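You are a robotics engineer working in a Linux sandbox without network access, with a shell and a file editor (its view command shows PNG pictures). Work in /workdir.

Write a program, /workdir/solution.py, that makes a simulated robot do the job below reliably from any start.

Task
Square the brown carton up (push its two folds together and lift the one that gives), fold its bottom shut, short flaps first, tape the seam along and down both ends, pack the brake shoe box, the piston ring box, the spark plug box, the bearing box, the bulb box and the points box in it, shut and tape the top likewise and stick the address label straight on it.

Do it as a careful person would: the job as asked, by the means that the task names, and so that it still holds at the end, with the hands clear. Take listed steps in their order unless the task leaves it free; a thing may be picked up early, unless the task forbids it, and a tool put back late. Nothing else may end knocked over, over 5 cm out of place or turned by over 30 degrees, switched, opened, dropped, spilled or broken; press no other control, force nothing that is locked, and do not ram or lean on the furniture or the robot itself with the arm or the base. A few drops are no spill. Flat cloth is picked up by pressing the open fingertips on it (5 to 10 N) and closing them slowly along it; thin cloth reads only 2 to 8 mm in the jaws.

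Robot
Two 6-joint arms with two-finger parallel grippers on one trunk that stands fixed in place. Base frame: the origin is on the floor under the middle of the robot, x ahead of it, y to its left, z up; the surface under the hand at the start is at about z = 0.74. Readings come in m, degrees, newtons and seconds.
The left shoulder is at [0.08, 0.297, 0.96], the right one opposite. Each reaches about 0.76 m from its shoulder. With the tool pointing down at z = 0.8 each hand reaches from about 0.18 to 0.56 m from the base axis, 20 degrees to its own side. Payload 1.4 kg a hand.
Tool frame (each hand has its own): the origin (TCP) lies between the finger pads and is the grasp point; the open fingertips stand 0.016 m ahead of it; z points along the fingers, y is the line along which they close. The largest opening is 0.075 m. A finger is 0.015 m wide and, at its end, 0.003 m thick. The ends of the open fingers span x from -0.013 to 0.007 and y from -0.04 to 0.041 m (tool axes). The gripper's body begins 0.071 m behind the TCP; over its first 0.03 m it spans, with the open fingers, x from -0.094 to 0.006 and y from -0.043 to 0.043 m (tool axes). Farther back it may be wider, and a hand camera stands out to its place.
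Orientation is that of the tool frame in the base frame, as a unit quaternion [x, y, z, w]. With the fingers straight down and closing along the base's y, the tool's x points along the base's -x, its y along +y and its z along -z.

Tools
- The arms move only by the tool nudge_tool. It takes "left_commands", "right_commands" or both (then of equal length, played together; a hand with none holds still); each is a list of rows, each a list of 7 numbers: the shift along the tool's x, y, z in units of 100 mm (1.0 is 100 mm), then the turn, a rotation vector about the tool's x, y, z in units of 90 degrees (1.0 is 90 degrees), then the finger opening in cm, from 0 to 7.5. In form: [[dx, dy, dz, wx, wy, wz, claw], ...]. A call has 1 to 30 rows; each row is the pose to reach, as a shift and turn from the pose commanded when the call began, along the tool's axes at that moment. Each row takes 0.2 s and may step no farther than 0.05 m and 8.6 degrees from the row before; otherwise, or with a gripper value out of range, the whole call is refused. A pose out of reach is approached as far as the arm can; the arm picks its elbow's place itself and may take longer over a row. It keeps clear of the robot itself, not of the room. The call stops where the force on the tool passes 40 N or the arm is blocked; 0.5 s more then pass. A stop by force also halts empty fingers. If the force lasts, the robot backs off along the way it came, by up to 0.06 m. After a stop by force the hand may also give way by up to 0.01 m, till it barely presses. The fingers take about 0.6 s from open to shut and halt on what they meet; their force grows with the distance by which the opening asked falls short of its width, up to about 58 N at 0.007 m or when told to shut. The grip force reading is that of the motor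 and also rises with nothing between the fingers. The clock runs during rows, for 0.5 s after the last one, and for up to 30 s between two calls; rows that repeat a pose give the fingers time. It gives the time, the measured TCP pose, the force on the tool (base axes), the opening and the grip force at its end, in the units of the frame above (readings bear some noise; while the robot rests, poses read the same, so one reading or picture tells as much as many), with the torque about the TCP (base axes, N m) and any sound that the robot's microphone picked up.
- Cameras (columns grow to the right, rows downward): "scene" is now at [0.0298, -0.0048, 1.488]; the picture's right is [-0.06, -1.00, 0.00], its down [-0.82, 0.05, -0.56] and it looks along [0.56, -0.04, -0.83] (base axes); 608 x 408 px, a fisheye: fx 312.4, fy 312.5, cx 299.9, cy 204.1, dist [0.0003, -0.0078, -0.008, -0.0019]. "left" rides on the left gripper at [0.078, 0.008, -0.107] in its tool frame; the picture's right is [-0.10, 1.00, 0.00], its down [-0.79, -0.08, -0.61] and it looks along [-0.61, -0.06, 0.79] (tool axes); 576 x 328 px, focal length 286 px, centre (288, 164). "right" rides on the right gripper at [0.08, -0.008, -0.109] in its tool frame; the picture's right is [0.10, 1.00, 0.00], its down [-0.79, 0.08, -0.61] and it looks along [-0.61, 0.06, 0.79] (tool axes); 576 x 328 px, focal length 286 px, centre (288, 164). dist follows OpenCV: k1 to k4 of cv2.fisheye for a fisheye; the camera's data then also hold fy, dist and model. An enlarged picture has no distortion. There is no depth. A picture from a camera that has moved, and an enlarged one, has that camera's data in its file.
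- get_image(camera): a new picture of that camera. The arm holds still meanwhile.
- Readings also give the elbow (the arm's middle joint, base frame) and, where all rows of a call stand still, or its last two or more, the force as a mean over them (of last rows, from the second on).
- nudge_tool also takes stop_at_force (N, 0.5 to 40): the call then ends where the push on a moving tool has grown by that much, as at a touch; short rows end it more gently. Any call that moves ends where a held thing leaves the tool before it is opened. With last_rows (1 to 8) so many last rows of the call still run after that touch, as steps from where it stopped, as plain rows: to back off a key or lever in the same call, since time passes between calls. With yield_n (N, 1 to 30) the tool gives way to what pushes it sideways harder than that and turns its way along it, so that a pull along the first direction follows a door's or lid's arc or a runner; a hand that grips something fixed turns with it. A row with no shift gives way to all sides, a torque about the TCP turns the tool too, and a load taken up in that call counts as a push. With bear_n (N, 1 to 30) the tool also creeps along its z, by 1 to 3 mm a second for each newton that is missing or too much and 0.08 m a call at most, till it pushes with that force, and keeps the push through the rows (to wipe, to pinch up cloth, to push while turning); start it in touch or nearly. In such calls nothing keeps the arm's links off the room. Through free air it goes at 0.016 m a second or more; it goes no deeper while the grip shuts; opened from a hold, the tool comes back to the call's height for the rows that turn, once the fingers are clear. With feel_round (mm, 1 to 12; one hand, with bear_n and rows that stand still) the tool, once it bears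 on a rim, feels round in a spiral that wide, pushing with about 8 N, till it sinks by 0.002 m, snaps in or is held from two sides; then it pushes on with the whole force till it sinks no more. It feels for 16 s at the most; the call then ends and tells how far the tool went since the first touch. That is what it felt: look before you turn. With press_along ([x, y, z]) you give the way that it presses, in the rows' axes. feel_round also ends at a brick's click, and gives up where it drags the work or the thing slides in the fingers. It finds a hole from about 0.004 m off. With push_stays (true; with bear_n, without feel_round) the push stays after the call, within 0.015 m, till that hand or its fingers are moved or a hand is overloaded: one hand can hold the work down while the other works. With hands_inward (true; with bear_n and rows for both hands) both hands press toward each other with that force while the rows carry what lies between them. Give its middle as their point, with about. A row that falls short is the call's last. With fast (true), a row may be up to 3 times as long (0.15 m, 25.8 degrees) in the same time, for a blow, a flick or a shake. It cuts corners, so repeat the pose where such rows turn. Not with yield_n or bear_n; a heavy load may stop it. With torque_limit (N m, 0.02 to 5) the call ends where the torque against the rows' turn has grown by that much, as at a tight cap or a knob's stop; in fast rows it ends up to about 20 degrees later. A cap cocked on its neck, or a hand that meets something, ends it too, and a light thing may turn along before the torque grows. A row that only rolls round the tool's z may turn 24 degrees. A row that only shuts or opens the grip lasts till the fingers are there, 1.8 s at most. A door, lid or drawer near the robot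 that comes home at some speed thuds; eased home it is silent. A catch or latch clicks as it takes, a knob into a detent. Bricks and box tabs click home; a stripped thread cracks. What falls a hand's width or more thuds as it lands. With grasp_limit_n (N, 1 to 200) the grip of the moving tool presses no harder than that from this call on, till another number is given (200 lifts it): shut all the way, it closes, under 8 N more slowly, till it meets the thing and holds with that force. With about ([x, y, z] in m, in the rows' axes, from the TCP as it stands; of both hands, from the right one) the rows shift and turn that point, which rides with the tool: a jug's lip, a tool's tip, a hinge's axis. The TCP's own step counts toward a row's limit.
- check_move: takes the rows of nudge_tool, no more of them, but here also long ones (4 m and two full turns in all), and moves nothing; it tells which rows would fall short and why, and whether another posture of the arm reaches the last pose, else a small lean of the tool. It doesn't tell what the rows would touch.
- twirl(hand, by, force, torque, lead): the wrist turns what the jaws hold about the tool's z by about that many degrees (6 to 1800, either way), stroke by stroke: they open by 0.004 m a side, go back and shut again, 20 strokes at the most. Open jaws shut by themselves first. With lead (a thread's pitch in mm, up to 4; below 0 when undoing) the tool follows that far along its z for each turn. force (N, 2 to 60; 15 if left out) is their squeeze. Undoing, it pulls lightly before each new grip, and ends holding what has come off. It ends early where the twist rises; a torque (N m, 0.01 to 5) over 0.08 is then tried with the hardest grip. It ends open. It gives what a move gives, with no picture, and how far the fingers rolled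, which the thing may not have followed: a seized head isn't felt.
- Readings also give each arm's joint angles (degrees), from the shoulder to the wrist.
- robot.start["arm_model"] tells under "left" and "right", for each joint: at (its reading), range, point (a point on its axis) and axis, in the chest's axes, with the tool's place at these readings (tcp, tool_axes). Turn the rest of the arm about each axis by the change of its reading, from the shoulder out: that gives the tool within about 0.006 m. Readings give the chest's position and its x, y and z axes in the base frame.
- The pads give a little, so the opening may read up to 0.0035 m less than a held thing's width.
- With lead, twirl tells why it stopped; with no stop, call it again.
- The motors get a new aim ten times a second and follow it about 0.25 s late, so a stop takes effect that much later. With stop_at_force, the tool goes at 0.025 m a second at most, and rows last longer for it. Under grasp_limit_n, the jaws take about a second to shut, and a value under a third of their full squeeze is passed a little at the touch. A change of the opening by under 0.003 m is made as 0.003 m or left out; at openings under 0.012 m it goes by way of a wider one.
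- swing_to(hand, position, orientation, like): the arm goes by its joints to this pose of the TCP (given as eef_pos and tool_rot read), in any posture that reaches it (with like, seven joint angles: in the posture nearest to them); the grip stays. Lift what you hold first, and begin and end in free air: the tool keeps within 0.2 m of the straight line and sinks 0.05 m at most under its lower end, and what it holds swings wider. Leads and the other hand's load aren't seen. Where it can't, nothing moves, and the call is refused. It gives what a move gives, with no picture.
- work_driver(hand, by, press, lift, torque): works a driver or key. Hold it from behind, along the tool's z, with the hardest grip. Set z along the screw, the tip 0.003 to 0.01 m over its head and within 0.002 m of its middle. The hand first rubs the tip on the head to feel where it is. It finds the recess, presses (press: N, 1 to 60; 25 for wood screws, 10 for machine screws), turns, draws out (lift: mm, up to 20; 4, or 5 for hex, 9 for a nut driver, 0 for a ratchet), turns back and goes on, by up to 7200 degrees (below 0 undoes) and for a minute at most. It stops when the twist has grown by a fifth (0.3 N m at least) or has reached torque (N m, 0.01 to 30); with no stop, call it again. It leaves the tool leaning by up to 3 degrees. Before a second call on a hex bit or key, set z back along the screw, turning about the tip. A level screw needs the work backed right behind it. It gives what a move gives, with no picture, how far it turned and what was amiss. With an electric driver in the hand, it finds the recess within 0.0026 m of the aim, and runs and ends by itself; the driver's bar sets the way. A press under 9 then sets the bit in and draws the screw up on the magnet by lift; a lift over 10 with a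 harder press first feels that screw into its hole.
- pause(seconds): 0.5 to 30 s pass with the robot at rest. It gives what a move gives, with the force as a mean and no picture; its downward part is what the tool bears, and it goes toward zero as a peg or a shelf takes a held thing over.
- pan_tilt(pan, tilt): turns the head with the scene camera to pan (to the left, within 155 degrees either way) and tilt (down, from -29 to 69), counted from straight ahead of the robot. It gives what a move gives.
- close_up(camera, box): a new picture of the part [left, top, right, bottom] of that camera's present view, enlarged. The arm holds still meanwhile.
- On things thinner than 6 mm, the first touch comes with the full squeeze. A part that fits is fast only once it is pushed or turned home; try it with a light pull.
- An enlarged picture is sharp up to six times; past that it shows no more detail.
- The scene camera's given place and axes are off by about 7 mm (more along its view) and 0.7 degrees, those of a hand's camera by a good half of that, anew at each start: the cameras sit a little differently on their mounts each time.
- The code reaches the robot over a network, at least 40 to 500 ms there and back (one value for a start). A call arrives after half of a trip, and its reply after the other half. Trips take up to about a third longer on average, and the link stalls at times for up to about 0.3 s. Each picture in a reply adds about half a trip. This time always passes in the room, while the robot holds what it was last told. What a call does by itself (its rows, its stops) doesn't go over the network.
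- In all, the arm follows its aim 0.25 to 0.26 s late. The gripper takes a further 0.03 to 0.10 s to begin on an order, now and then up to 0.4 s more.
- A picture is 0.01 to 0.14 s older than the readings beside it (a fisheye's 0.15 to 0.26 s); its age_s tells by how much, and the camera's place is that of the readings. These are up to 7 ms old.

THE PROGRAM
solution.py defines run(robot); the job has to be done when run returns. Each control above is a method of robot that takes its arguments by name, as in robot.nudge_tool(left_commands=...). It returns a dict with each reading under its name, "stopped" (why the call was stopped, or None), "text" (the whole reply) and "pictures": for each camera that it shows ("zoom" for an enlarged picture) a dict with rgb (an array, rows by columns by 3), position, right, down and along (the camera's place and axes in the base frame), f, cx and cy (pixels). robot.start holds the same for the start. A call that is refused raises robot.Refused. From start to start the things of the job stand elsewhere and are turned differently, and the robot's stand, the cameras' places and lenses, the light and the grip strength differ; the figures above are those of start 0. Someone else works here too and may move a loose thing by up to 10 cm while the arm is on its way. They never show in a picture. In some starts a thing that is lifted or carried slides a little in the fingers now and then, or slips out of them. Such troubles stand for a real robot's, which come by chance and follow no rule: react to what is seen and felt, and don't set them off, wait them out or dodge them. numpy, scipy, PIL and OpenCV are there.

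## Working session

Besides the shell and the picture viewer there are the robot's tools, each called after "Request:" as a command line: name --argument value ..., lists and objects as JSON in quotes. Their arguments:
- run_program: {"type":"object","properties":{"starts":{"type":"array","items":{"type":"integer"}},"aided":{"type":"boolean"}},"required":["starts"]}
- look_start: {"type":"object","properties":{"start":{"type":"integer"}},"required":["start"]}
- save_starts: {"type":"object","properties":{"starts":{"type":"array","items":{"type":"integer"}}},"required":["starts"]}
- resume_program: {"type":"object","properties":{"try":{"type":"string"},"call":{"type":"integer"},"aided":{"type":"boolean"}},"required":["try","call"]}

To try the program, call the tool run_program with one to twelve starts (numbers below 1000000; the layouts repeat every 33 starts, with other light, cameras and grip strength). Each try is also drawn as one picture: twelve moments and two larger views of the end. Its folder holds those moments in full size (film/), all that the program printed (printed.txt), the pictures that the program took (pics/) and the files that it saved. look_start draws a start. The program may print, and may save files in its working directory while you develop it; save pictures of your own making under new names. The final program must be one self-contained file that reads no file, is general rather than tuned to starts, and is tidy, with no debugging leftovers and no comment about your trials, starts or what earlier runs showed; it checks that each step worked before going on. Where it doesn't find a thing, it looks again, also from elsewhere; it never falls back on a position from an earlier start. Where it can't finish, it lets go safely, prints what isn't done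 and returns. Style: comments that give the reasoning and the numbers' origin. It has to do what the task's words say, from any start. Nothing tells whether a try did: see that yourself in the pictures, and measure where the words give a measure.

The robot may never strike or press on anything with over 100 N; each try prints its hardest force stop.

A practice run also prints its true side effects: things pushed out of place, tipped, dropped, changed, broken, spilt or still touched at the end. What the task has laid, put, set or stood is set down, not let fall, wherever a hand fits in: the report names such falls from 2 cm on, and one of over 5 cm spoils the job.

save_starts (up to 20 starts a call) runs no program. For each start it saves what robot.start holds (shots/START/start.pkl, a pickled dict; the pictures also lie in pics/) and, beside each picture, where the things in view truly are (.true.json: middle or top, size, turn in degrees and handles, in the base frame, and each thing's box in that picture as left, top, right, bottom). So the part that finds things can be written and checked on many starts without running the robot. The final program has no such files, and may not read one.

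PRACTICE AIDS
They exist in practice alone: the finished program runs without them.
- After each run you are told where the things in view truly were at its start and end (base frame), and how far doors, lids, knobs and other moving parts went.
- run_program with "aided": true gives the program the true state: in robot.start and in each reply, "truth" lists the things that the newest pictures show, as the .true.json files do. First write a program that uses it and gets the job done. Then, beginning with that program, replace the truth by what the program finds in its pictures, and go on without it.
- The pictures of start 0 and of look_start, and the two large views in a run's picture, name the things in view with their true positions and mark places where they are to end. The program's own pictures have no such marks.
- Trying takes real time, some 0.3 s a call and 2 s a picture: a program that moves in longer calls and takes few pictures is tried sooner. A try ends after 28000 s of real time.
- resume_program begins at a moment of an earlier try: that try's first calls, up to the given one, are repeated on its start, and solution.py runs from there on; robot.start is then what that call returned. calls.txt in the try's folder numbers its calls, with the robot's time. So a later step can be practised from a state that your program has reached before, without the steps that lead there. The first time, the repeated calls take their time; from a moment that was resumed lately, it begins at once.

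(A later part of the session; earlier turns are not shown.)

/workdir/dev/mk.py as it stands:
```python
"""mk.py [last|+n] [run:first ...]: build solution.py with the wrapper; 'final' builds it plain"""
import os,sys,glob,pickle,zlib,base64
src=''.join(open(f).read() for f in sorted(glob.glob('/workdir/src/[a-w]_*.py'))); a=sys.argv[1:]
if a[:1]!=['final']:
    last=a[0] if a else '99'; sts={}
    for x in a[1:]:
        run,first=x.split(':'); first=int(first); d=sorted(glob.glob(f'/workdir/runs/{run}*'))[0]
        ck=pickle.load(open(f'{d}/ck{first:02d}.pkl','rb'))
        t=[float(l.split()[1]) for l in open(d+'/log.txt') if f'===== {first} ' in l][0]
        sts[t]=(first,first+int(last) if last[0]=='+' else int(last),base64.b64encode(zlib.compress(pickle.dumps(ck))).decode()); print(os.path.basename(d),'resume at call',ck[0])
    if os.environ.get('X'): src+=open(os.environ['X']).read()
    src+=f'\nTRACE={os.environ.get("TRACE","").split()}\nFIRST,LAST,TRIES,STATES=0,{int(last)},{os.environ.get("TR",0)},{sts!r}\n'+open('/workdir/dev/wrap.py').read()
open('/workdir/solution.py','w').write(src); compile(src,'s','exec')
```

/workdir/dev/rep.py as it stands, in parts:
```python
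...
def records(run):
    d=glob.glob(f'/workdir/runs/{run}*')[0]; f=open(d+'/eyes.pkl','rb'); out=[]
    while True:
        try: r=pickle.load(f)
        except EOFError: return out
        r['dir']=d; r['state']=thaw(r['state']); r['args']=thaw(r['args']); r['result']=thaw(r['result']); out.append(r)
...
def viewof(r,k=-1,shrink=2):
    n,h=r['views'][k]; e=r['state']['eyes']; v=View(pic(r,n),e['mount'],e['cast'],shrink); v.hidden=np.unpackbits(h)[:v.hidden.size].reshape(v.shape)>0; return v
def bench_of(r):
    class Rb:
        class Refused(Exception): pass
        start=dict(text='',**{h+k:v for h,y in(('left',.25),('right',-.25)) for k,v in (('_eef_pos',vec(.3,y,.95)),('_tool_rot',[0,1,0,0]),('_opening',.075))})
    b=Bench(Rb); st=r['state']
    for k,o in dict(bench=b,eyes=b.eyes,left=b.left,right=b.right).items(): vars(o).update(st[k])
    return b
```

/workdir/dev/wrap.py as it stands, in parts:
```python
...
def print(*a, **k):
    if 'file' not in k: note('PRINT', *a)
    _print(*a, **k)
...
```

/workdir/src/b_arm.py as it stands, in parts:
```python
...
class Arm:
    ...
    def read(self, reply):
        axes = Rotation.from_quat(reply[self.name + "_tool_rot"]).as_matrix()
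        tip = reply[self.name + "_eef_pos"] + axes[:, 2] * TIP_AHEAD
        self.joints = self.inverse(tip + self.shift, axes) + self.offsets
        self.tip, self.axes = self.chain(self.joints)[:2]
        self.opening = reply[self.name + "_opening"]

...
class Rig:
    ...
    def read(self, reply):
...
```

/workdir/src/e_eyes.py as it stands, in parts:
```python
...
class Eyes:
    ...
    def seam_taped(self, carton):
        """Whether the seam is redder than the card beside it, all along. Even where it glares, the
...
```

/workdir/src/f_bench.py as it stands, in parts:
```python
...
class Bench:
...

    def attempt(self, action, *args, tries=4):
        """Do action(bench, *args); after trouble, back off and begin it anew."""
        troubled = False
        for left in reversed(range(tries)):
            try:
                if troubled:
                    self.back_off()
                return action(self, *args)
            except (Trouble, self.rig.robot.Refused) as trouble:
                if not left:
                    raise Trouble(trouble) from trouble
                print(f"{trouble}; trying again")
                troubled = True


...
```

```bash
cd /workdir; cat dev/m | head -30; C=175 dev/m 121_start44 250 262; echo; C=175 dev/m 121_start51 670 682; cat src/k_run.py
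```

```text
#!/bin/sh
# m RUN FROM TO: very compact log
/workdir/dev/l "$@" | grep -v TRUE | sed -E 's/ +/ /g; s/^ ?([0-9]+) [0-9.]+ /\1 /; s/0\.([0-9]{2,3})/.\1/g; s/ o7[45]\.[0-9]//g; s/ r[0-2] / /g' | cut -c1-${C:-130}
251 l [.467 .144 .945] e[0 1 -3] r [.353 -.093 .947] e[0 0 -1] 
252 l [.467 .144 .945] e[0 1 -3] r [.353 -.092 .947] e[0 0 -1] 
253 l [.466 .144 .945] e[0 1 -3] r [.353 -.092 .947] e[0 0 -1] 
254 l [.466 .144 .945] e[0 1 -3] r [.354 -.092 .947] e[0 0 -1] 
255 carton Carton [.408 .026 65.5 -3. 2.5 90. -1.25 90.] T[.406 .028 .866] y65 t90
256 l [.454 .121 .944] e[-2 -1 1] r [.359 -.072 .945] e[-5 -1 1] 
257 l [.448 .11 .946] e[-3 -1 3] F4 r [.365 -.061 .947] e[-3 0 3] F4 
258 l [.435 .085 .951] e[-8 -8 8] r3 F7 r [.377 -.037 .955] e[0 5 11] r4 F7 
259 l [.43 .075 .945] e[-4 0 2] r3 F10 r [.385 -.025 .951] e[0 0 7] r3 F10 
260 l [.433 .071 .937] e[1 1 11] r3 F7 r [.39 -.015 .945] e[2 3 19] r6 F7 
261 l [.435 .066 .925] e[5 0 5] r3 F6 r [.393 -.011 .939] e[3 4 19] r5 F6 

670 l [.408 .15 .81] e[-1 -2 2] r [.412 -.089 .806] e[2 3 -2] 
672 carton Carton [.404 .032 66. 1.312 1.25 88.75 0. 90.] T[.467 .172 .792] y66 t90 ltf=91 rtf=81
672 > break_long_flaps
674 l [.461 .15 .875] e[1 0 1] r [.352 -.089 .873] e[1 -1 -1] 
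675 carton Carton [.405 .032 66. 1.688 1.25 88.75 0. 90.] T[.467 .172 .792] y66 t90 ltf=91 rtf=81
676 l [.449 .129 .863] e[-2 0 -7] r [.354 -.067 .87] e[-7 0 0] 
677 l [.444 .12 .869] e[-2 2 -1] F4 r [.36 -.058 .871] e[-6 -3 1] F4 
678 l [.44 .102 .876] e[2 3 6] F7 r [.365 -.043 .872] e[-9 -6 2] F7 
679 l [.452 .082 .889] e[22 1 19] r6 F10 r [.372 -.019 .876] e[-10 0 6] r3 F10 
680 l [.457 .07 .873] e[30 -5 22] r9 F7 r [.384 0. .869] e[-1 13 17] r6 F7 
681 l [.457 .065 .864] e[32 -7 18] r9 F6 r [.386 .005 .863] e[0 14 17] r7 F6 
# -------------------------------------------------------------------------------------------- job

STEPS = (
    ("looking over the table", get_ready),
    ("making room", make_room),
    ("squaring the carton", square),
    ("standing it on its top", stand_on_top),
    ("folding the short bottom flaps", fold_short_flaps),
    ("folding the long bottom flaps", fold_long_flaps),
    ("taping the bottom", tape),
    ("laying the carton down", lay_down),
    ("standing it upright", stand_upright),
    ("packing the boxes", pack),
    ("folding the short top flaps", fold_short_flaps),
    ("folding the long top flaps", fold_long_flaps),
    ("taping the top", tape),
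    ("sticking on the label", stick_label),
    ("putting the tape gun back", return_gun),
)


def run(robot):
    bench = Bench(robot)
    for number, (_, step) in enumerate(STEPS):
        try:
            bench.attempt(step)
        except Trouble as trouble:
            print(f"Stopped: {trouble}. Not done:", ", ".join(what for what, _ in STEPS[number:]))
            with suppress(Trouble, robot.Refused):
                bench.back_off()
            return
    print("Done.")
```

```bash
cd /workdir/dev; sed -i 's/def attempt(self, action, \*args, tries=4)/def attempt(self, action, *args, tries=5)/' ../src/f_bench.py; grep -n "tries" ../src/*.py mk.py wrap.py | head; grep -n "short_flaps_down" dry.py wrap.py mk.py; cat ../src/j_label.py
```

```text
../src/c_view.py:113:        A pattern search that tries each parameter alone and in pairs, so as not to stall on a
../src/f_bench.py:96:        # If the hand does not get down, a finger stands on the thing; so it tries to either side.
../src/f_bench.py:183:    def attempt(self, action, *args, tries=5):
../src/f_bench.py:186:        for left in reversed(range(tries)):
wrap.py:121:    Bench.attempt=lambda s,a,*x,**k:_att(s,a,*x,tries=TRIES)
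dry.py:33:    def short_flaps_down(s,c): return np.ones(2,bool)
# ------------------------------------------------------------------------------------------ label

LABEL_INSET = 0.04  # from the label's middle to the fingertips, on its free end
LABEL_BEARING = 28  # over the carton, the right hand can hold its fingers nearly level this way


def label_spot(carton, along, above):
    """A point over the half of the top that is to bear the label, the one nearer the right arm."""
    return carton.at(-0.028, along, above)


def drawn_off(label):
    """How far the hand draws the label: up and back along it, but never much towards the wall."""
    return 0.12 * Z - 0.1 * heading(min(yaw_of(label), 10))


def label_grasp(bench):
    """Find the label. The jaws go above and below the end that overhangs the feeder, the fingers
    dipping as little as may be and swung aside for reach: gives that grasp and its swing."""
    eyes = bench.eyes
    label = bench.label = eyes.seek("the label", eyes.label, bench.label.centre, LABEL_HEIGHT)
    bench.feeder = feeder_of(label)
    inwards = label.axes[:, 0]
    tip = label.centre - LABEL_INSET * inwards
    swings, dips = grid(range(-65, 11, 5), (30, 34, 38))
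    axes = label.axes @ rot(Y, dips) @ rot(Z, swings) @ frame(X, Z)
    ease = np.min([bench.ease(bench.right, tip + by, axes, bench.things(bench.feeder), 0.03)
                   for by in (0, -0.035 * inwards, drawn_off(label))], 0)
    best = np.argmax(np.minimum(ease, 2) - 0.02 * abs(swings) - 0.05 * dips)
    if ease[best] < 0:
        raise Trouble("the hand can't get at the label")
    return Goal(tip, axes[best], 0.022), swings[best]


def take_label(bench):
    """Turn the carton to suit the grasp, pinch the label and draw it off its feeder."""
    rig, arm, eyes = bench.rig, bench.right, bench.eyes
    yaw = 90 + LABEL_BEARING - label_grasp(bench)[1]
    bench.carton.yaw = yaw + wrap(bench.carton.yaw - yaw, 180)  # its two ends are alike
    slide(bench, replace(bench.carton, centre=np.maximum(bench.spot, 0.43 * X), yaw=yaw))
    grasp, label = label_grasp(bench)[0], bench.label
    inwards = label.axes[:, 0]
    bench.go({arm: grasp.moved(0.06 * Z - 0.035 * inwards, jaws=0.03)})
    rig.move({arm: grasp.moved(-0.035 * inwards, jaws=0.03)}, step=0.015)
    rig.settle(arm)
    for back in (0, 0.005, 0.01):
        for _ in range(2):
            rig.move({arm: grasp.moved(-back * inwards)}, step=0.008, hold=1)
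            arm.correct()
        rig.grip([arm], 20)
        if arm.opening < 0.003:  # or else the jaws have the feeder's lip as well
            break
        rig.release([arm], grasp.jaws)
    else:
        rig.move({arm: grasp.moved(-0.035 * inwards)}, step=0.008)
        raise Trouble("the label can't be taken without its feeder")
    arm.load = Load(LABEL, Block(0.03 * Z, grasp.axes.T @ label.axes, vec(0.055, 0.04, 0.03)))
    rig.move({arm: arm.aim.moved(drawn_off(label))}, step=0.008)
    bench.rest(arm)
    if (seen := eyes.label(label.centre, LABEL_HEIGHT)) and not shifted(label, seen, 0.04, 20):
        arm.load = None
        raise Trouble("the label has stayed on its feeder")


def on_label(carton, along, above, force=0):
    return Goal(label_spot(carton, along, above), tilted(-45, 45, -60), 0, -force * Z)


def lay_label(bench):
    """Lay the label on the top, its long side along the seam; the left hand pins it there."""
    rig, left, right, carton = bench.rig, bench.left, bench.right, bench.see_carton()
    axes = rot(Z, carton.yaw - 90) @ right.load.thing.axes.T

    def lay(along, above):
        return Goal(label_spot(carton, along, above), axes)

    bench.approach({right: lay(0.025, 0.095)})
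    # The free end droops and touches first; the hand comes down along the arc of the paper.
    rig.move({right: [lay(0.025, 0.07), lay(0.035, 0.05), lay(0.045, 0.025), lay(0.05, 0.01)]},
             step=0.008, hold=1)
    right.load = None
    try:
        bench.go({left: on_label(carton, -0.035, 0.05)})
        rig.move({left: [on_label(carton, -0.035, 0.003, force) for force in (0, 5)]},
                 step=0.01, hold=2)
    finally:
        bench.let_go(right, 0.01)
    rig.move({right: lay(0.085, 0.014)}, step=0.005)
    rig.move({right: lay(0.15, 0.05)}, step=0.012)
    bench.rest(right)
    rig.move({left: [on_label(carton, -0.035, above) for above in (0.003, 0.06)]}, step=0.01)
    bench.rest()


def stick_label(bench):
    """Take the label, lay it and press it on, going on from wherever an earlier go has left off."""
    rig, left, eyes = bench.rig, bench.left, bench.eyes
    if not bench.right.load and not eyes.label(bench.see_carton().centre, bench.carton.top + CARD):
        take_label(bench)
    if bench.right.load:
        lay_label(bench)
    carton = bench.see_carton()
    label = eyes.seek("the label", eyes.label, carton.centre, carton.top + CARD)
    middle = (label.centre - carton.centre) @ carton.axes[:, 1]
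    bench.approach({left: on_label(carton, middle, 0.05)})
    for along in middle + vec(0, 0.04, -0.04):  # spot by spot; wiping would drag the label along
        stages = ((0.02, 0), (0.003, 0), (0.003, 6))
        rig.move({left: [on_label(carton, along, *stage) for stage in stages]}, step=0.01, hold=2)
        rig.move({left: [on_label(carton, along, *stage) for stage in stages[1::-1]]}, step=0.01)
    rig.move({left: left.aim.moved(0.04 * Z)})
    bench.rest()
    label = eyes.seek("the label", eyes.label, carton.centre, carton.top + CARD)
    if abs(wrap(yaw_of(label) - carton.yaw, 90)) > 8:
        print("The label is not straight.")
```

```bash
cd /workdir/dev; grep -n "TRIES" mk.py wrap.py | head -4; sed -i 's/^    def short_flaps_down(s,c): return np.ones(2,bool)/&\n    def seam_taped(s,c): return True/' dry.py; grep -n "held_gun" wrap.py | cut -c1-220; sed -i 's/^LABEL_BEARING = 28 /LABEL_BEARING = 32 /' ../src/j_label.py; (Q=1 timeout 300 python dry.py 13 20 | tail -5) ; cat > s_.py <<'E'
exec(open('rep.py').read())
for name,n in (('121_start51',374),('121_start51',466),('121_start53',378)):
    r=[r for r in records(name) if r['n']==n and r['name']=='carton'][0]
    b=bench_of(r); b.eyes.view=lambda *a,**k: viewof(r)
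    print(b.eyes.seam_taped(r['result']))
E
python s_.py
```

```text
mk.py:12:    src+=f'\nTRACE={os.environ.get("TRACE","").split()}\nFIRST,LAST,TRIES,STATES=0,{int(last)},{os.environ.get("TR",0)},{sts!r}\n'+open('/workdir/dev/wrap.py').read()
wrap.py:119:if TRIES:
wrap.py:121:    Bench.attempt=lambda s,a,*x,**k:_att(s,a,*x,tries=TRIES)
93:watch(Eyes, 'carton', a_carton); watch(Eyes, 'box', a_box); watch(Eyes, 'gun', a_gun); watch(Eyes, 'label', a_label); watch(Eyes, 'held_gun', a_held)
   packing the boxes  {'lean': (11, 'left', [0.36, 0.1, 0.96], 'miss 0')} l:spa(20,22) l:bul(10,20) l:poi(20,18) l:bra(10,26) l:bea(0,20) l:pis(0,20)
   folding the long top flaps  {'arms': 0.005}
   taping the top  {'arms': 0.008} >0.29,-0.39
   sticking on the label  {'rfeeder': -0.033}
   putting the tape gun back  {} >0.44,-0.35
False
True
True
```

```bash
cd /workdir/dev; python mk.py 99
```

```text
(no output)
```

Request:
run_program --starts '[46,53,54,55,57,58,59,60,61,62,63,64]' --aided true

```text
start 46: the program ran to its end; ended at 944 s after 514 calls; force stops 0; side effects: none; picture: runs/122_start46/film.png
truly, at the start (base frame, m): brown carton middle [0.376, -0.017, 0.742], turned -75.0 degrees; brake shoe box middle [0.443, 0.394, 0.758], turned -107.0 degrees; brown carton inside top [0.333, -0.029, 0.818], turned -75.0 degrees; piston ring box middle [0.562, 0.238, 0.749], turned -1.0 degrees; spark plug box middle [0.692, 0.299, 0.753], turned 95.0 degrees; bearing box middle [0.317, 0.161, 0.751], turned 114.0 degrees; bulb box middle [0.452, 0.258, 0.759], turned 130.0 degrees; points box middle [0.543, 0.126, 0.752], turned 26.0 degrees; brown carton left bottom flap middle [0.285, -0.005, 0.748], turned to 0.0 degrees (shut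 90.0, open 0.0); brown carton front bottom flap middle [0.29, -0.04, 0.742], turned to 0.0 degrees (shut 90.0, open 0.0); brown carton left wall middle [0.367, 0.017, 0.748], turned to 2.0 degrees (shut 90.0, open 0.0); brown carton back bottom flap middle [0.33, -0.185, 0.751], turned to 0.0 degrees (shut 90.0, open 0.0); brown carton back wall middle [0.415, -0.162, 0.751], turned to 178.0 degrees (shut 90.0, open 0.0); steel plate middle [0.393, 0.59, 0.753], turned -80.0 degrees; brown carton left top flap middle [0.449, 0.039, 0.748], turned to 0.0 degrees (shut 90.0, open 0.0); brown carton front top flap middle [0.462, 0.006, 0.742], turned to 0.0 degrees (shut 90.0, open 0.0)
truly, at the end (base frame, m): brown carton middle [0.363, 0.042, 0.895], turned -81.0 degrees; brake shoe box middle [0.443, 0.394, 0.758], turned -107.0 degrees; piston ring box middle [0.521, 0.349, 0.749], turned -89.0 degrees; spark plug box middle [0.692, 0.299, 0.753], turned 95.0 degrees; bearing box middle [0.358, 0.348, 0.751], turned -165.0 degrees; bulb box middle [0.357, 0.439, 0.759], turned -150.0 degrees; points box middle [0.537, 0.44, 0.752], turned 16.0 degrees; address label middle [0.526, -0.499, 0.815], turned -74.0 degrees; red tape gun middle [0.338, -0.327, 0.769], turned -81.0 degrees; brown carton right wall middle [0.381, -0.071, 0.818], turned to 87.4 degrees (shut 90.0, open 0.0); label feeder middle [0.551, -0.492, 0.777], turned -74.0 degrees; brown carton left wall middle [0.346, 0.149, 0.818], turned to 87.4 degrees (shut 90.0, open 0.0); brown carton right top flap middle [0.297, -0.085, 0.819], turned to -0.0 degrees (shut 90.0, open 0.0); steel plate middle [0.543, 0.59, 0.753], turned -60.0 degrees; plate rest middle [0.468, 0.59, 0.746], turned -90.0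 degrees; steel plate middle [0.393, 0.59, 0.753], turned -80.0 degrees
truly, parts that move: brown carton left bottom flap turns from 90 (shut) to 0 (open) degrees: 0 at the start, 0 to 154.9 on the way, 90.4 at the end; brown carton front bottom flap turns from 90 (shut) to 0 (open) degrees: 0 at the start, -0.5 to 90.3 on the way, 90.2 at the end; brown carton left wall turns from 90 (shut) to 0 (open) degrees: 2 at the start, 2 to 135 on the way, 87.4 at the end; brown carton back bottom flap turns from 90 (shut) to 0 (open) degrees: 0 at the start, -3.4 to 90.3 on the way, 90.3 at the end; brown carton back wall turns from 90 (shut) to 0 (open) degrees: 178 at the start, 45 to 178 on the way, 92.6 at the end; brown carton left top flap turns from 90 (shut) to 0 (open) degrees: 0 at the start, 0 to 0.2 on the way, 0.2 at the end; brown carton front top flap turns from 90 (shut) to 0 (open) degrees: 0 at the start, -0.6 to 1.8 on the way, 0.6 at the end; brown carton back top flap turns from 90 (shut) to 0 (open) degrees: 0 at the start, 0 to 2.4 on the way, 1.2 at the end
a long flap has not given way; trying again
a pose was out of reach; trying again
a pose was out of reach; trying again
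a pose was out of reach; trying again
a pose was out of reach; trying again
Stopped: a pose was out of reach. Not done: standing it upright, packing the boxes, folding the short top flaps, folding the long top flaps, taping the top, sticking on the label, putting the tape gun back
calls 514 t 944.0 real 844

start 53: the program ran to its end; ended at 1537 s after 827 calls; force stops 0; side effects: none; picture: runs/122_start53/film.png
truly, at the start (base frame, m): brown carton middle [0.332, -0.004, 0.742], turned -88.0 degrees; brake shoe box middle [0.543, 0.345, 0.758], turned -36.0 degrees; brown carton inside top [0.288, -0.006, 0.818], turned -88.0 degrees; piston ring box middle [0.503, 0.222, 0.749], turned -134.0 degrees; spark plug box middle [0.398, 0.263, 0.753], turned -32.0 degrees; bearing box middle [0.554, 0.105, 0.751], turned 5.0 degrees; bulb box middle [0.372, 0.378, 0.759], turned 149.0 degrees; points box middle [0.252, 0.191, 0.752], turned 12.0 degrees; address label middle [0.625, -0.454, 0.815], turned -52.0 degrees; brown carton left bottom flap middle [0.246, 0.028, 0.748], turned to 0.0 degrees (shut 90.0, open 0.0); brown carton front bottom flap middle [0.243, -0.007, 0.742], turned to 0.0 degrees (shut 90.0, open 0.0); brown carton left wall middle [0.331, 0.031, 0.748], turned to 2.0 degrees (shut 90.0, open 0.0); brown carton back bottom flap middle [0.248, -0.157, 0.751], turned to 0.0 degrees (shut 90.0, open 0.0); brown carton back wall middle [0.337, -0.154, 0.751], turned to 178.0 degrees (shut 90.0, open 0.0); brown carton left top flap middle [0.416, 0.034, 0.748], turned to 0.0 degrees (shut 90.0, open 0.0); brown carton front top flap middle [0.421, -0.001, 0.742], turned to 0.0 degrees (shut 90.0, open 0.0)
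truly, at the end (base frame, m): brown carton middle [0.51, 0.029, 0.792], turned -93.0 degrees; brake shoe box middle [0.427, -0.002, 0.765], turned 0.0 degrees; brown carton inside top [0.433, 0.033, 0.748], turned -93.0 degrees; piston ring box middle [0.404, 0.027, 0.814], turned 179.0 degrees; spark plug box middle [0.409, -0.054, 0.76], turned -11.0 degrees; bearing box middle [0.402, 0.03, 0.794], turned -1.0 degrees; bulb box middle [0.41, 0.051, 0.765], turned 177.0 degrees; address label middle [0.466, 0.026, 0.845], turned -2.0 degrees; red tape gun middle [0.388, -0.387, 0.769], turned -2.0 degrees; brown carton left top flap middle [0.438, 0.103, 0.839], turned to 90.4 degrees (shut 90.0, open 0.0); steel plate middle [0.493, 0.59, 0.753], turned -60.0 degrees; label feeder middle [0.646, -0.438, 0.777], turned -52.0 degrees; brown carton left wall middle [0.439, 0.142, 0.792], turned to 87.5 degrees (shut 90.0, open 0.0); plate rest middle [0.418, 0.59, 0.746], turned -90.0 degrees; steel plate middle [0.343, 0.59, 0.753], turned -80.0 degrees
truly, parts that move: brown carton left bottom flap turns from 90 (shut) to 0 (open) degrees: 0 at the start, 0 to 154.3 on the way, 89.7 at the end; brown carton front bottom flap turns from 90 (shut) to 0 (open) degrees: 0 at the start, -0.6 to 90.3 on the way, 90 at the end; brown carton left wall turns from 90 (shut) to 0 (open) degrees: 2 at the start, 2 to 135 on the way, 87.5 at the end; brown carton back bottom flap turns from 90 (shut) to 0 (open) degrees: 0 at the start, -2.4 to 90.3 on the way, 90 at the end; brown carton back wall turns from 90 (shut) to 0 (open) degrees: 178 at the start, 45 to 178 on the way, 92.5 at the end; brown carton left top flap turns from 90 (shut) to 0 (open) degrees: 0 at the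 start, 0 to 152.4 on the way, 90.4 at the end; brown carton front top flap turns from 90 (shut) to 0 (open) degrees: 0 at the start, -0.2 to 90.3 on the way, 90.3 at the end; brown carton back top flap turns from 90 (shut) to 0 (open) degrees: 0 at the start, -0.3 to 90.3 on the way, 90.2 at the end
Done.
calls 827 t 1536.4 real 1555

start 54: the program ran to its end; ended at 2130 s after 1305 calls; force stops 0; side effects: none; picture: runs/122_start54/film.png
truly, at the start (base frame, m): brown carton middle [0.478, 0.155, 0.742], turned -90.0 degrees; brake shoe box middle [0.607, 0.514, 0.758], turned 86.0 degrees; brown carton inside top [0.433, 0.155, 0.818], turned -90.0 degrees; piston ring box middle [0.657, 0.238, 0.749], turned 84.0 degrees; spark plug box middle [0.489, 0.457, 0.753], turned -58.0 degrees; bearing box middle [0.698, 0.428, 0.751], turned 22.0 degrees; bulb box middle [0.361, 0.434, 0.759], turned -78.0 degrees; points box middle [0.658, 0.156, 0.752], turned 68.0 degrees; address label middle [0.593, -0.325, 0.815], turned -90.0 degrees; brown carton back bottom flap middle [0.389, 0.005, 0.751], turned to 0.0 degrees (shut 90.0, open 0.0); brown carton left bottom flap middle [0.393, 0.19, 0.748], turned to 0.0 degrees (shut 90.0, open 0.0); brown carton front bottom flap middle [0.389, 0.155, 0.742], turned to 0.0 degrees (shut 90.0, open 0.0); brown carton back wall middle [0.478, 0.005, 0.751], turned to 178.0 degrees (shut 90.0, open 0.0); brown carton left wall middle [0.478, 0.19, 0.748], turned to 2.0 degrees (shut 90.0, open 0.0); brown carton back top flap middle [0.567, 0.005, 0.751], turned to 0.0 degrees (shut 90.0, open 0.0); red tape gun middle [0.512, -0.198, 0.769], turned 5.0 degrees
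truly, at the end (base frame, m): brown carton middle [0.389, 0.093, 0.792], turned 35.0 degrees; brown carton inside top [0.434, 0.031, 0.748], turned 35.0 degrees; piston ring box middle [0.438, 0.027, 0.814], turned -150.0 degrees; bulb box middle [0.424, 0.006, 0.765], turned -52.0 degrees; points box middle [0.385, -0.031, 0.759], turned 136.0 degrees; address label middle [0.449, 0.007, 0.845], turned -56.0 degrees; label feeder middle [0.619, -0.325, 0.777], turned -90.0 degrees; red tape gun middle [0.514, -0.199, 0.769], turned 4.0 degrees; brown carton back top flap middle [0.46, 0.002, 0.843], turned to 90.2 degrees (shut 90.0, open 0.0); brown carton left top flap middle [0.375, -0.01, 0.839], turned to 90.8 degrees (shut 90.0, open 0.0); brown carton right top flap middle [0.496, 0.074, 0.839], turned to 89.9 degrees (shut 90.0, open 0.0); brown carton back wall middle [0.482, -0.03, 0.792], turned to 91.7 degrees (shut 90.0, open 0.0); brown carton front top flap middle [0.411, 0.062, 0.843], turned to 90.3 degrees (shut 90.0, open 0.0)
truly, parts that move: brown carton back bottom flap turns from 90 (shut) to 0 (open) degrees: 0 at the start, -5.3 to 90.4 on the way, 90 at the end; brown carton left bottom flap turns from 90 (shut) to 0 (open) degrees: 0 at the start, 0 to 155.7 on the way, 89.7 at the end; brown carton front bottom flap turns from 90 (shut) to 0 (open) degrees: 0 at the start, -1.2 to 90.4 on the way, 90 at the end; brown carton back wall turns from 90 (shut) to 0 (open) degrees: 178 at the start, 45 to 178 on the way, 91.7 at the end; brown carton left wall turns from 90 (shut) to 0 (open) degrees: 2 at the start, 2 to 135 on the way, 88.3 at the end; brown carton back top flap turns from 90 (shut) to 0 (open) degrees: 0 at the start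, -0.1 to 90.3 on the way, 90.2 at the end; brown carton left top flap turns from 90 (shut) to 0 (open) degrees: 0 at the start, 0 to 152.5 on the way, 90.8 at the end; brown carton front top flap turns from 90 (shut) to 0 (open) degrees: 0 at the start, -0.6 to 90.4 on the way, 90.3 at the end
the hand does not get down to the brake shoe box; trying again
the brake shoe box is not in the hand; trying again
the hand does not get down to the brake shoe box; trying again
the bearing box is not in the hand; trying again
the bearing box is not in the hand; trying again
the bearing box is not in the hand; trying again
the bearing box is not in the hand; trying again
the bearing box is not in the hand; trying again
the hand does not get down to the bearing box; trying again
the bearing box is not in the hand; trying again
Done.
calls 1305 t 2129.4 real 1952

start 55: the program ran to its end; ended at 1658 s after 844 calls; force stops 0; side effects: none; picture: runs/122_start55/film.png
truly, at the start (base frame, m): brown carton middle [0.319, 0.086, 0.742], turned -75.0 degrees; brake shoe box middle [0.649, 0.408, 0.758], turned 173.0 degrees; brown carton inside top [0.276, 0.074, 0.818], turned -75.0 degrees; piston ring box middle [0.537, 0.207, 0.749], turned 67.0 degrees; spark plug box middle [0.365, 0.541, 0.753], turned -7.0 degrees; bearing box middle [0.284, 0.26, 0.751], turned -162.0 degrees; bulb box middle [0.415, 0.354, 0.759], turned 10.0 degrees; points box middle [0.269, 0.44, 0.752], turned 112.0 degrees; address label middle [0.622, -0.344, 0.815], turned -73.0 degrees; brown carton back bottom flap middle [0.274, -0.083, 0.751], turned to 0.0 degrees (shut 90.0, open 0.0); brown carton back wall middle [0.359, -0.059, 0.751], turned to 178.0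 degrees (shut 90.0, open 0.0); brown carton front bottom flap middle [0.234, 0.062, 0.742], turned to 0.0 degrees (shut 90.0, open 0.0); brown carton left bottom flap middle [0.228, 0.097, 0.748], turned to 0.0 degrees (shut 90.0, open 0.0); brown carton left wall middle [0.31, 0.119, 0.748], turned to 2.0 degrees (shut 90.0, open 0.0); brown carton back top flap middle [0.445, -0.035, 0.751], turned to 0.0 degrees (shut 90.0, open 0.0); brown carton front top flap middle [0.405, 0.109, 0.742], turned to 0.0 degrees (shut 90.0, open 0.0)
truly, at the end (base frame, m): brown carton middle [0.373, 0.076, 0.792], turned 49.0 degrees; brake shoe box middle [0.456, 0.041, 0.764], turned -38.0 degrees; brown carton inside top [0.431, 0.026, 0.748], turned 49.0 degrees; piston ring box middle [0.451, 0.009, 0.814], turned -38.0 degrees; spark plug box middle [0.495, 0.075, 0.76], turned 130.0 degrees; bearing box middle [0.457, 0.005, 0.794], turned -38.0 degrees; bulb box middle [0.431, -0.004, 0.765], turned 140.0 degrees; points box middle [0.409, -0.048, 0.759], turned -41.0 degrees; address label middle [0.455, 0.01, 0.845], turned -42.0 degrees; red tape gun middle [0.398, -0.272, 0.769], turned 9.0 degrees; label feeder middle [0.646, -0.337, 0.777], turned -73.0 degrees; brown carton left top flap middle [0.383, -0.027, 0.839], turned to 90.9 degrees (shut 90.0, open 0.0); brown carton back top flap middle [0.464, 0.005, 0.843], turned to 90.2 degrees (shut 90.0, open 0.0); brown carton left wall middle [0.36, -0.057, 0.792], turned to 87.4 degrees (shut 90.0, open 0.0); brown carton back wall middle [0.493, -0.019, 0.792], turned to 92.6 degrees (shut 90.0, open 0.0)
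truly, parts that move: brown carton back bottom flap turns from 90 (shut) to 0 (open) degrees: 0 at the start, -3.6 to 90.4 on the way, 90 at the end; brown carton back wall turns from 90 (shut) to 0 (open) degrees: 178 at the start, 45 to 178 on the way, 92.6 at the end; brown carton front bottom flap turns from 90 (shut) to 0 (open) degrees: 0 at the start, -4.6 to 90.4 on the way, 90 at the end; brown carton left bottom flap turns from 90 (shut) to 0 (open) degrees: 0 at the start, 0 to 156 on the way, 89.7 at the end; brown carton left wall turns from 90 (shut) to 0 (open) degrees: 2 at the start, 2 to 135 on the way, 87.4 at the end; brown carton back top flap turns from 90 (shut) to 0 (open) degrees: 0 at the start, -0.1 to 90.4 on the way, 90.2 at the end; brown carton front top flap turns from 90 (shut) to 0 (open) degrees: 0 at the start, -0.4 to 90.3 on the way, 90.2 at the end; brown carton left top flap turns from 90 (shut) to 0 (open) degrees: 0 at the start, 0 to 152.5 on the way, 90.9 at the end
the bulb box is not in the hand; trying again
Done.
calls 844 t 1657.9 real 1607

start 57: the program ran to its end; ended at 1635 s after 873 calls; force stops 0; side effects: none; picture: runs/122_start57/film.png
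truly, at the start (base frame, m): brake shoe box middle [0.493, 0.427, 0.758], turned -103.0 degrees; brown carton inside top [0.4, 0.112, 0.818], turned -121.0 degrees; piston ring box middle [0.37, 0.323, 0.749], turned -113.0 degrees; spark plug box middle [0.508, 0.254, 0.753], turned 160.0 degrees; bearing box middle [0.35, 0.511, 0.751], turned -159.0 degrees; bulb box middle [0.628, 0.448, 0.759], turned -116.0 degrees; points box middle [0.262, 0.398, 0.752], turned -108.0 degrees; address label middle [0.501, -0.401, 0.815], turned -82.0 degrees; brown carton back bottom flap middle [0.285, 0.006, 0.751], turned to 0.0 degrees (shut 90.0, open 0.0); brown carton back wall middle [0.361, -0.04, 0.751], turned to 178.0 degrees (shut 90.0, open 0.0); brown carton front bottom flap middle [0.362, 0.135, 0.742], turned to 0.0 degrees (shut 90.0, open 0.0); brown carton back top flap middle [0.437, -0.085, 0.751], turned to 0.0 degrees (shut 90.0, open 0.0); brown carton left bottom flap middle [0.383, 0.163, 0.748], turned to 0.0 degrees (shut 90.0, open 0.0); brown carton left wall middle [0.456, 0.119, 0.748], turned to 2.0 degrees (shut 90.0, open 0.0); brown carton front top flap middle [0.514, 0.043, 0.742], turned to 0.0 degrees (shut 90.0, open 0.0); brown carton left top flap middle [0.529, 0.075, 0.748], turned to 0.0 degrees (shut 90.0, open 0.0)
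truly, at the end (base frame, m): brake shoe box middle [0.413, 0.001, 0.764], turned 154.0 degrees; brown carton inside top [0.444, 0.02, 0.748], turned -118.0 degrees; piston ring box middle [0.417, 0.023, 0.814], turned 145.0 degrees; spark plug box middle [0.378, -0.044, 0.76], turned 140.0 degrees; bearing box middle [0.407, 0.039, 0.794], turned 155.0 degrees; points box middle [0.437, 0.106, 0.759], turned 155.0 degrees; label feeder middle [0.526, -0.397, 0.777], turned -82.0 degrees; brown carton right top flap middle [0.407, -0.047, 0.839], turned to 90.0 degrees (shut 90.0, open 0.0); brown carton right wall middle [0.39, -0.081, 0.792], turned to 87.5 degrees (shut 90.0, open 0.0); brown carton front top flap middle [0.478, 0.002, 0.843], turned to 90.3 degrees (shut 90.0, open 0.0); red tape gun middle [0.263, -0.232, 0.769], turned -94.0 degrees
truly, parts that move: brown carton back bottom flap turns from 90 (shut) to 0 (open) degrees: 0 at the start, -4.3 to 90.3 on the way, 90 at the end; brown carton back wall turns from 90 (shut) to 0 (open) degrees: 178 at the start, 45 to 178 on the way, 92.5 at the end; brown carton front bottom flap turns from 90 (shut) to 0 (open) degrees: 0 at the start, -4 to 90.4 on the way, 90 at the end; brown carton back top flap turns from 90 (shut) to 0 (open) degrees: 0 at the start, 0 to 90.4 on the way, 90.2 at the end; brown carton left bottom flap turns from 90 (shut) to 0 (open) degrees: 0 at the start, 0 to 156 on the way, 89.7 at the end; brown carton left wall turns from 90 (shut) to 0 (open) degrees: 2 at the start, 2 to 135 on the way, 87.5 at the end; brown carton front top flap turns from 90 (shut) to 0 (open) degrees: 0 at the start, 0 to 90.3 on the way, 90.3 at the end; brown carton left top flap turns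 from 90 (shut) to 0 (open) degrees: 0 at the start, 0 to 152.4 on the way, 90.4 at the end
a long flap has not given way; trying again
a long flap has not given way; trying again
a pose was out of reach; trying again
the label is not to be seen; trying again
the label is not to be seen; trying again
the label is not to be seen; trying again
Stopped: the label is not to be seen. Not done: sticking on the label, putting the tape gun back
calls 873 t 1635.0 real 1630

start 58: the program ran to its end; ended at 1576 s after 876 calls; force stops 0; side effects: none; picture: runs/122_start58/film.png
truly, at the start (base frame, m): brown carton middle [0.478, 0.105, 0.742], turned -90.0 degrees; brake shoe box middle [0.562, 0.405, 0.758], turned 121.0 degrees; brown carton inside top [0.433, 0.105, 0.818], turned -90.0 degrees; piston ring box middle [0.713, 0.295, 0.749], turned 42.0 degrees; spark plug box middle [0.576, 0.254, 0.753], turned 1.0 degrees; bearing box middle [0.347, 0.371, 0.751], turned -120.0 degrees; bulb box middle [0.397, 0.492, 0.759], turned 119.0 degrees; points box middle [0.429, 0.378, 0.752], turned -21.0 degrees; address label middle [0.593, -0.375, 0.815], turned -90.0 degrees; brown carton back bottom flap middle [0.389, -0.045, 0.751], turned to 0.0 degrees (shut 90.0, open 0.0); brown carton front bottom flap middle [0.389, 0.105, 0.742], turned to 0.0 degrees (shut 90.0, open 0.0); brown carton left bottom flap middle [0.393, 0.14, 0.748], turned to 0.0 degrees (shut 90.0, open 0.0); brown carton back wall middle [0.478, -0.045, 0.751], turned to 178.0 degrees (shut 90.0, open 0.0); brown carton left wall middle [0.478, 0.14, 0.748], turned to 2.0 degrees (shut 90.0, open 0.0); brown carton back top flap middle [0.567, -0.045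, 0.751], turned to 0.0 degrees (shut 90.0, open 0.0); brown carton left top flap middle [0.563, 0.14, 0.748], turned to 0.0 degrees (shut 90.0, open 0.0)
truly, at the end (base frame, m): brown carton middle [0.386, 0.092, 0.792], turned 34.0 degrees; brake shoe box middle [0.458, 0.037, 0.764], turned 120.0 degrees; brown carton inside top [0.429, 0.028, 0.748], turned 34.0 degrees; piston ring box middle [0.444, 0.006, 0.814], turned -144.0 degrees; spark plug box middle [0.508, 0.057, 0.76], turned 108.0 degrees; bearing box middle [0.445, 0.003, 0.794], turned 34.0 degrees; bulb box middle [0.424, -0.005, 0.765], turned -62.0 degrees; points box middle [0.383, -0.044, 0.759], turned 129.0 degrees; address label middle [0.439, 0.002, 0.845], turned -57.0 degrees; red tape gun middle [0.511, -0.249, 0.769], turned 4.0 degrees; label feeder middle [0.619, -0.375, 0.777], turned -90.0 degrees; brown carton back top flap middle [0.45, -0.004, 0.843], turned to 90.2 degrees (shut 90.0, open 0.0); brown carton left top flap middle [0.368, -0.013, 0.839], turned to 90.2 degrees (shut 90.0, open 0.0); brown carton back wall middle [0.472, -0.036, 0.792], turned to 89.9 degrees (shut 90.0, open 0.0)
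truly, parts that move: brown carton back bottom flap turns from 90 (shut) to 0 (open) degrees: 0 at the start, -1.7 to 90.3 on the way, 90 at the end; brown carton front bottom flap turns from 90 (shut) to 0 (open) degrees: 0 at the start, -1.8 to 90.4 on the way, 90 at the end; brown carton left bottom flap turns from 90 (shut) to 0 (open) degrees: 0 at the start, 0 to 154.2 on the way, 89.7 at the end; brown carton back wall turns from 90 (shut) to 0 (open) degrees: 178 at the start, 45 to 178 on the way, 89.9 at the end; brown carton left wall turns from 90 (shut) to 0 (open) degrees: 2 at the start, 2 to 135 on the way, 90.1 at the end; brown carton back top flap turns from 90 (shut) to 0 (open) degrees: 0 at the start, 0 to 90.3 on the way, 90.2 at the end; brown carton left top flap turns from 90 (shut) to 0 (open) degrees: 0 at the start, 0 to 152.4 on the way, 90.2 at the end; brown carton front top flap turns from 90 (shut) to 0 (open) degrees: 0 at the start, -0.9 to 90.3 on the way, 90.2 at the end
a long flap has not given way; trying again
Done.
calls 876 t 1576.0 real 1582

start 59: the program ran to its end; ended at 1612 s after 858 calls; force stops 0; side effects: none; picture: runs/122_start59/film.png
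truly, at the start (base frame, m): brown carton middle [0.326, -0.062, 0.742], turned -70.0 degrees; brake shoe box middle [0.575, 0.228, 0.758], turned -112.0 degrees; brown carton inside top [0.284, -0.077, 0.818], turned -70.0 degrees; piston ring box middle [0.552, 0.07, 0.749], turned -5.0 degrees; spark plug box middle [0.412, 0.287, 0.753], turned -148.0 degrees; bearing box middle [0.417, 0.124, 0.751], turned -110.0 degrees; bulb box middle [0.295, 0.275, 0.759], turned -110.0 degrees; points box middle [0.314, 0.139, 0.752], turned 90.0 degrees; address label middle [0.471, -0.535, 0.815], turned -98.0 degrees; brown carton back wall middle [0.378, -0.202, 0.751], turned to 178.0 degrees (shut 90.0, open 0.0); brown carton back bottom flap middle [0.294, -0.233, 0.751], turned to 0.0 degrees (shut 90.0, open 0.0); brown carton back top flap middle [0.461, -0.172, 0.751], turned to 0.0 degrees (shut 90.0, open 0.0); brown carton left top flap middle [0.394, 0.001, 0.748], turned to 0.0 degrees (shut 90.0, open 0.0); brown carton front bottom flap middle [0.243, -0.092, 0.742], turned to 0.0 degrees (shut 90.0, open 0.0); brown carton left wall middle [0.314, -0.029, 0.748], turned to 2.0 degrees (shut 90.0, open 0.0); brown carton front top flap middle [0.41, -0.031, 0.742], turned to 0.0 degrees (shut 90.0, open 0.0)
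truly, at the end (base frame, m): brown carton middle [0.385, 0.09, 0.792], turned 31.0 degrees; brake shoe box middle [0.46, 0.033, 0.765], turned 122.0 degrees; brown carton inside top [0.425, 0.024, 0.748], turned 31.0 degrees; piston ring box middle [0.446, -0.002, 0.814], turned 31.0 degrees; spark plug box middle [0.511, 0.05, 0.76], turned -71.0 degrees; bearing box middle [0.443, 0.003, 0.794], turned -57.0 degrees; bulb box middle [0.421, -0.006, 0.765], turned -60.0 degrees; points box middle [0.377, -0.043, 0.759], turned -55.0 degrees; address label middle [0.433, -0.004, 0.846], turned -58.0 degrees; red tape gun middle [0.397, -0.376, 0.769], turned 13.0 degrees; steel plate middle [0.493, 0.54, 0.753], turned -60.0 degrees; brown carton back top flap middle [0.449, -0.007, 0.843], turned to 90.2 degrees (shut 90.0, open 0.0); plate rest middle [0.418, 0.54, 0.746], turned -90.0 degrees; steel plate middle [0.343, 0.54, 0.753], turned -80.0 degrees; carton leaflet middle [0.745, -0.152, 0.873], turned -85.0 degrees; label feeder middle [0.497, -0.538, 0.777], turned -98.0 degrees
truly, parts that move: brown carton back wall turns from 90 (shut) to 0 (open) degrees: 178 at the start, 45 to 178 on the way, 92.1 at the end; brown carton back bottom flap turns from 90 (shut) to 0 (open) degrees: 0 at the start, -1.6 to 90.4 on the way, 90 at the end; brown carton back top flap turns from 90 (shut) to 0 (open) degrees: 0 at the start, 0 to 90.4 on the way, 90.2 at the end; brown carton left top flap turns from 90 (shut) to 0 (open) degrees: 0 at the start, 0 to 152.5 on the way, 90.5 at the end; brown carton front bottom flap turns from 90 (shut) to 0 (open) degrees: 0 at the start, -0.6 to 90.4 on the way, 90 at the end; brown carton left wall turns from 90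 (shut) to 0 (open) degrees: 2 at the start, 2 to 135 on the way, 87.9 at the end; brown carton front top flap turns from 90 (shut) to 0 (open) degrees: 0 at the start, -0.9 to 90.3 on the way, 90.2 at the end; brown carton left bottom flap turns from 90 (shut) to 0 (open) degrees: 0 at the start, 0 to 154.1 on the way, 89.7 at the end
the bearing box is not in the hand; trying again
a pose was out of reach; trying again
Done.
calls 858 t 1611.3 real 1537

start 60: the program ran to its end; ended at 1496 s after 1212 calls; force stops 0; side effects: points box was let fall 3 cm into its place; picture: runs/122_start60/film.png
truly, at the start (base frame, m): brown carton middle [0.429, 0.047, 0.742], turned -84.0 degrees; brake shoe box middle [0.586, 0.507, 0.758], turned 12.0 degrees; brown carton inside top [0.385, 0.043, 0.818], turned -84.0 degrees; piston ring box middle [0.655, 0.37, 0.749], turned 35.0 degrees; spark plug box middle [0.456, 0.236, 0.753], turned 29.0 degrees; bearing box middle [0.592, 0.225, 0.751], turned 157.0 degrees; bulb box middle [0.436, 0.357, 0.759], turned 164.0 degrees; points box middle [0.547, 0.344, 0.752], turned 100.0 degrees; address label middle [0.69, -0.434, 0.815], turned -97.0 degrees; brown carton back bottom flap middle [0.357, -0.111, 0.751], turned to 0.0 degrees (shut 90.0, open 0.0); brown carton front bottom flap middle [0.341, 0.038, 0.742], turned to 0.0 degrees (shut 90.0, open 0.0); steel plate middle [0.443, 0.64, 0.753], turned -80.0 degrees; brown carton left bottom flap middle [0.341, 0.073, 0.748], turned to 0.0 degrees (shut 90.0, open 0.0); brown carton back wall middle [0.445, -0.102, 0.751], turned to 178.0 degrees (shut 90.0, open 0.0); brown carton left wall middle [0.426, 0.082, 0.748], turned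 to 2.0 degrees (shut 90.0, open 0.0); plate rest middle [0.518, 0.64, 0.746], turned -90.0 degrees
truly, at the end (base frame, m): brown carton middle [0.458, 0.088, 0.792], turned -89.0 degrees; brake shoe box middle [0.374, 0.051, 0.765], turned 0.0 degrees; piston ring box middle [0.655, 0.37, 0.749], turned 35.0 degrees; spark plug box middle [0.388, 0.23, 0.753], turned -6.0 degrees; bearing box middle [0.425, 0.468, 0.751], turned 13.0 degrees; bulb box middle [0.355, 0.104, 0.765], turned 179.0 degrees; points box middle [0.352, 0.153, 0.759], turned -175.0 degrees; address label middle [0.69, -0.434, 0.815], turned -97.0 degrees; brown carton left top flap middle [0.38, 0.195, 0.877], turned to -0.0 degrees (shut 90.0, open 0.0); red tape gun middle [0.363, -0.281, 0.769], turned -57.0 degrees; brown carton right top flap middle [0.383, -0.028, 0.877], turned to -0.0 degrees (shut 90.0, open 0.0); brown carton front top flap middle [0.458, 0.088, 0.881], turned to 0.3 degrees (shut 90.0, open 0.0); brown carton left wall middle [0.38, 0.195, 0.792], turned to 87.4 degrees (shut 90.0, open 0.0)
truly, parts that move: brown carton back bottom flap turns from 90 (shut) to 0 (open) degrees: 0 at the start, -4.5 to 90.4 on the way, 90.1 at the end; brown carton front bottom flap turns from 90 (shut) to 0 (open) degrees: 0 at the start, -2.6 to 90.3 on the way, 90.2 at the end; brown carton left bottom flap turns from 90 (shut) to 0 (open) degrees: 0 at the start, 0 to 151.2 on the way, 90 at the end; brown carton back wall turns from 90 (shut) to 0 (open) degrees: 178 at the start, 45 to 178 on the way, 92.6 at the end; brown carton left wall turns from 90 (shut) to 0 (open) degrees: 2 at the start, 2 to 135 on the way, 87.4 at the end; brown carton back top flap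 turns from 90 (shut) to 0 (open) degrees: 0 at the start, 0 to 1.9 on the way, 0.8 at the end; brown carton left top flap turns from 90 (shut) to 0 (open) degrees: 0 at the start, 0 to 0 on the way, -0 at the end; brown carton front top flap turns from 90 (shut) to 0 (open) degrees: 0 at the start, -1.4 to 0.7 on the way, 0.3 at the end
the spark plug box is not in the hand; trying again
the spark plug box is not to be seen; trying again
the spark plug box is not to be seen; trying again
the spark plug box is not to be seen; trying again
the spark plug box is not to be seen; trying again
the spark plug box is not to be seen; trying again
the spark plug box is not to be seen; trying again
the spark plug box is not to be seen; trying again
the spark plug box is not to be seen; trying again
the spark plug box is not to be seen; trying again
the spark plug box is not to be seen; trying again
the spark plug box is not to be seen; trying again
the spark plug box is not to be seen; trying again
the spark plug box is not to be seen; trying again
the spark plug box is not to be seen; trying again
the spark plug box is not to be seen; trying again
the spark plug box is not to be seen; trying again
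the spark plug box is not to be seen; trying again
the spark plug box is not to be seen; trying again
the spark plug box is not to be seen; trying again
the spark plug box is not to be seen; trying again
the spark plug box is not to be seen; trying again
the spark plug box is not to be seen; trying again
the spark plug box is not to be seen; trying again
the spark plug box is not to be seen; trying again
the spark plug box is not to be seen; trying again
the spark plug box is not to be seen; trying again
the spark plug box is not to be seen; trying again
Stopped: the spark plug box is not to be seen. Not done: packing the boxes, folding the short top flaps, folding the long top flaps, taping the top, sticking on the label, putting the tape gun back
calls 1212 t 1496.1 real 1583

start 61: the program ran to its end; ended at 1824 s after 881 calls; force stops 0; side effects: spark plug box was let fall 2 cm into its place; points box was let fall 3 cm into its place; picture: runs/122_start61/film.png
truly, at the start (base frame, m): brown carton middle [0.388, -0.069, 0.742], turned -58.0 degrees; brake shoe box middle [0.411, 0.155, 0.758], turned 147.0 degrees; brown carton inside top [0.35, -0.092, 0.818], turned -58.0 degrees; piston ring box middle [0.543, 0.128, 0.749], turned -164.0 degrees; spark plug box middle [0.494, 0.344, 0.753], turned -150.0 degrees; bearing box middle [0.643, -0.146, 0.751], turned 111.0 degrees; bulb box middle [0.374, 0.317, 0.759], turned -48.0 degrees; points box middle [0.302, 0.179, 0.752], turned 54.0 degrees; address label middle [0.563, -0.545, 0.815], turned -77.0 degrees; brown carton back bottom flap middle [0.391, -0.243, 0.751], turned to 0.0 degrees (shut 90.0, open 0.0); brown carton front bottom flap middle [0.312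, -0.116, 0.742], turned to 0.0 degrees (shut 90.0, open 0.0); brown carton back wall middle [0.467, -0.196, 0.751], turned to 178.0 degrees (shut 90.0, open 0.0); brown carton left bottom flap middle [0.297, -0.084, 0.748], turned to 0.0 degrees (shut 90.0, open 0.0); brown carton left wall middle [0.369, -0.039, 0.748], turned to 2.0 degrees (shut 90.0, open 0.0); brown carton left top flap middle [0.442, 0.006, 0.748], turned to 0.0 degrees (shut 90.0, open 0.0); brown carton back top flap middle [0.542, -0.15, 0.751], turned to 0.0 degrees (shut 90.0, open 0.0)
truly, at the end (base frame, m): brown carton middle [0.52, 0.014, 0.792], turned -101.0 degrees; brake shoe box middle [0.442, -0.001, 0.765], turned 165.0 degrees; brown carton inside top [0.445, 0.029, 0.748], turned -101.0 degrees; piston ring box middle [0.423, 0.034, 0.814], turned 167.0 degrees; spark plug box middle [0.416, -0.053, 0.76], turned 155.0 degrees; bulb box middle [0.434, 0.053, 0.765], turned -16.0 degrees; points box middle [0.432, 0.114, 0.759], turned -10.0 degrees; address label middle [0.469, 0.019, 0.845], turned -11.0 degrees; red tape gun middle [0.491, -0.391, 0.769], turned 4.0 degrees; brown carton right top flap middle [0.431, -0.043, 0.839], turned to 90.0 degrees (shut 90.0, open 0.0); steel plate middle [0.543, 0.54, 0.753], turned -60.0 degrees; plate rest middle [0.468, 0.54, 0.746], turned -90.0 degrees; steel plate middle [0.393, 0.54, 0.753], turned -80.0 degrees; brown carton left top flap middle [0.459, 0.102, 0.839], turned to 90.6 degrees (shut 90.0, open 0.0); brown carton front top flap middle [0.483, 0.022, 0.843], turned to 90.3 degrees (shut 90.0, open 0.0); brown carton left wall middle [0.466, 0.139, 0.792], turned to 90.2 degrees (shut 90.0, open 0.0)
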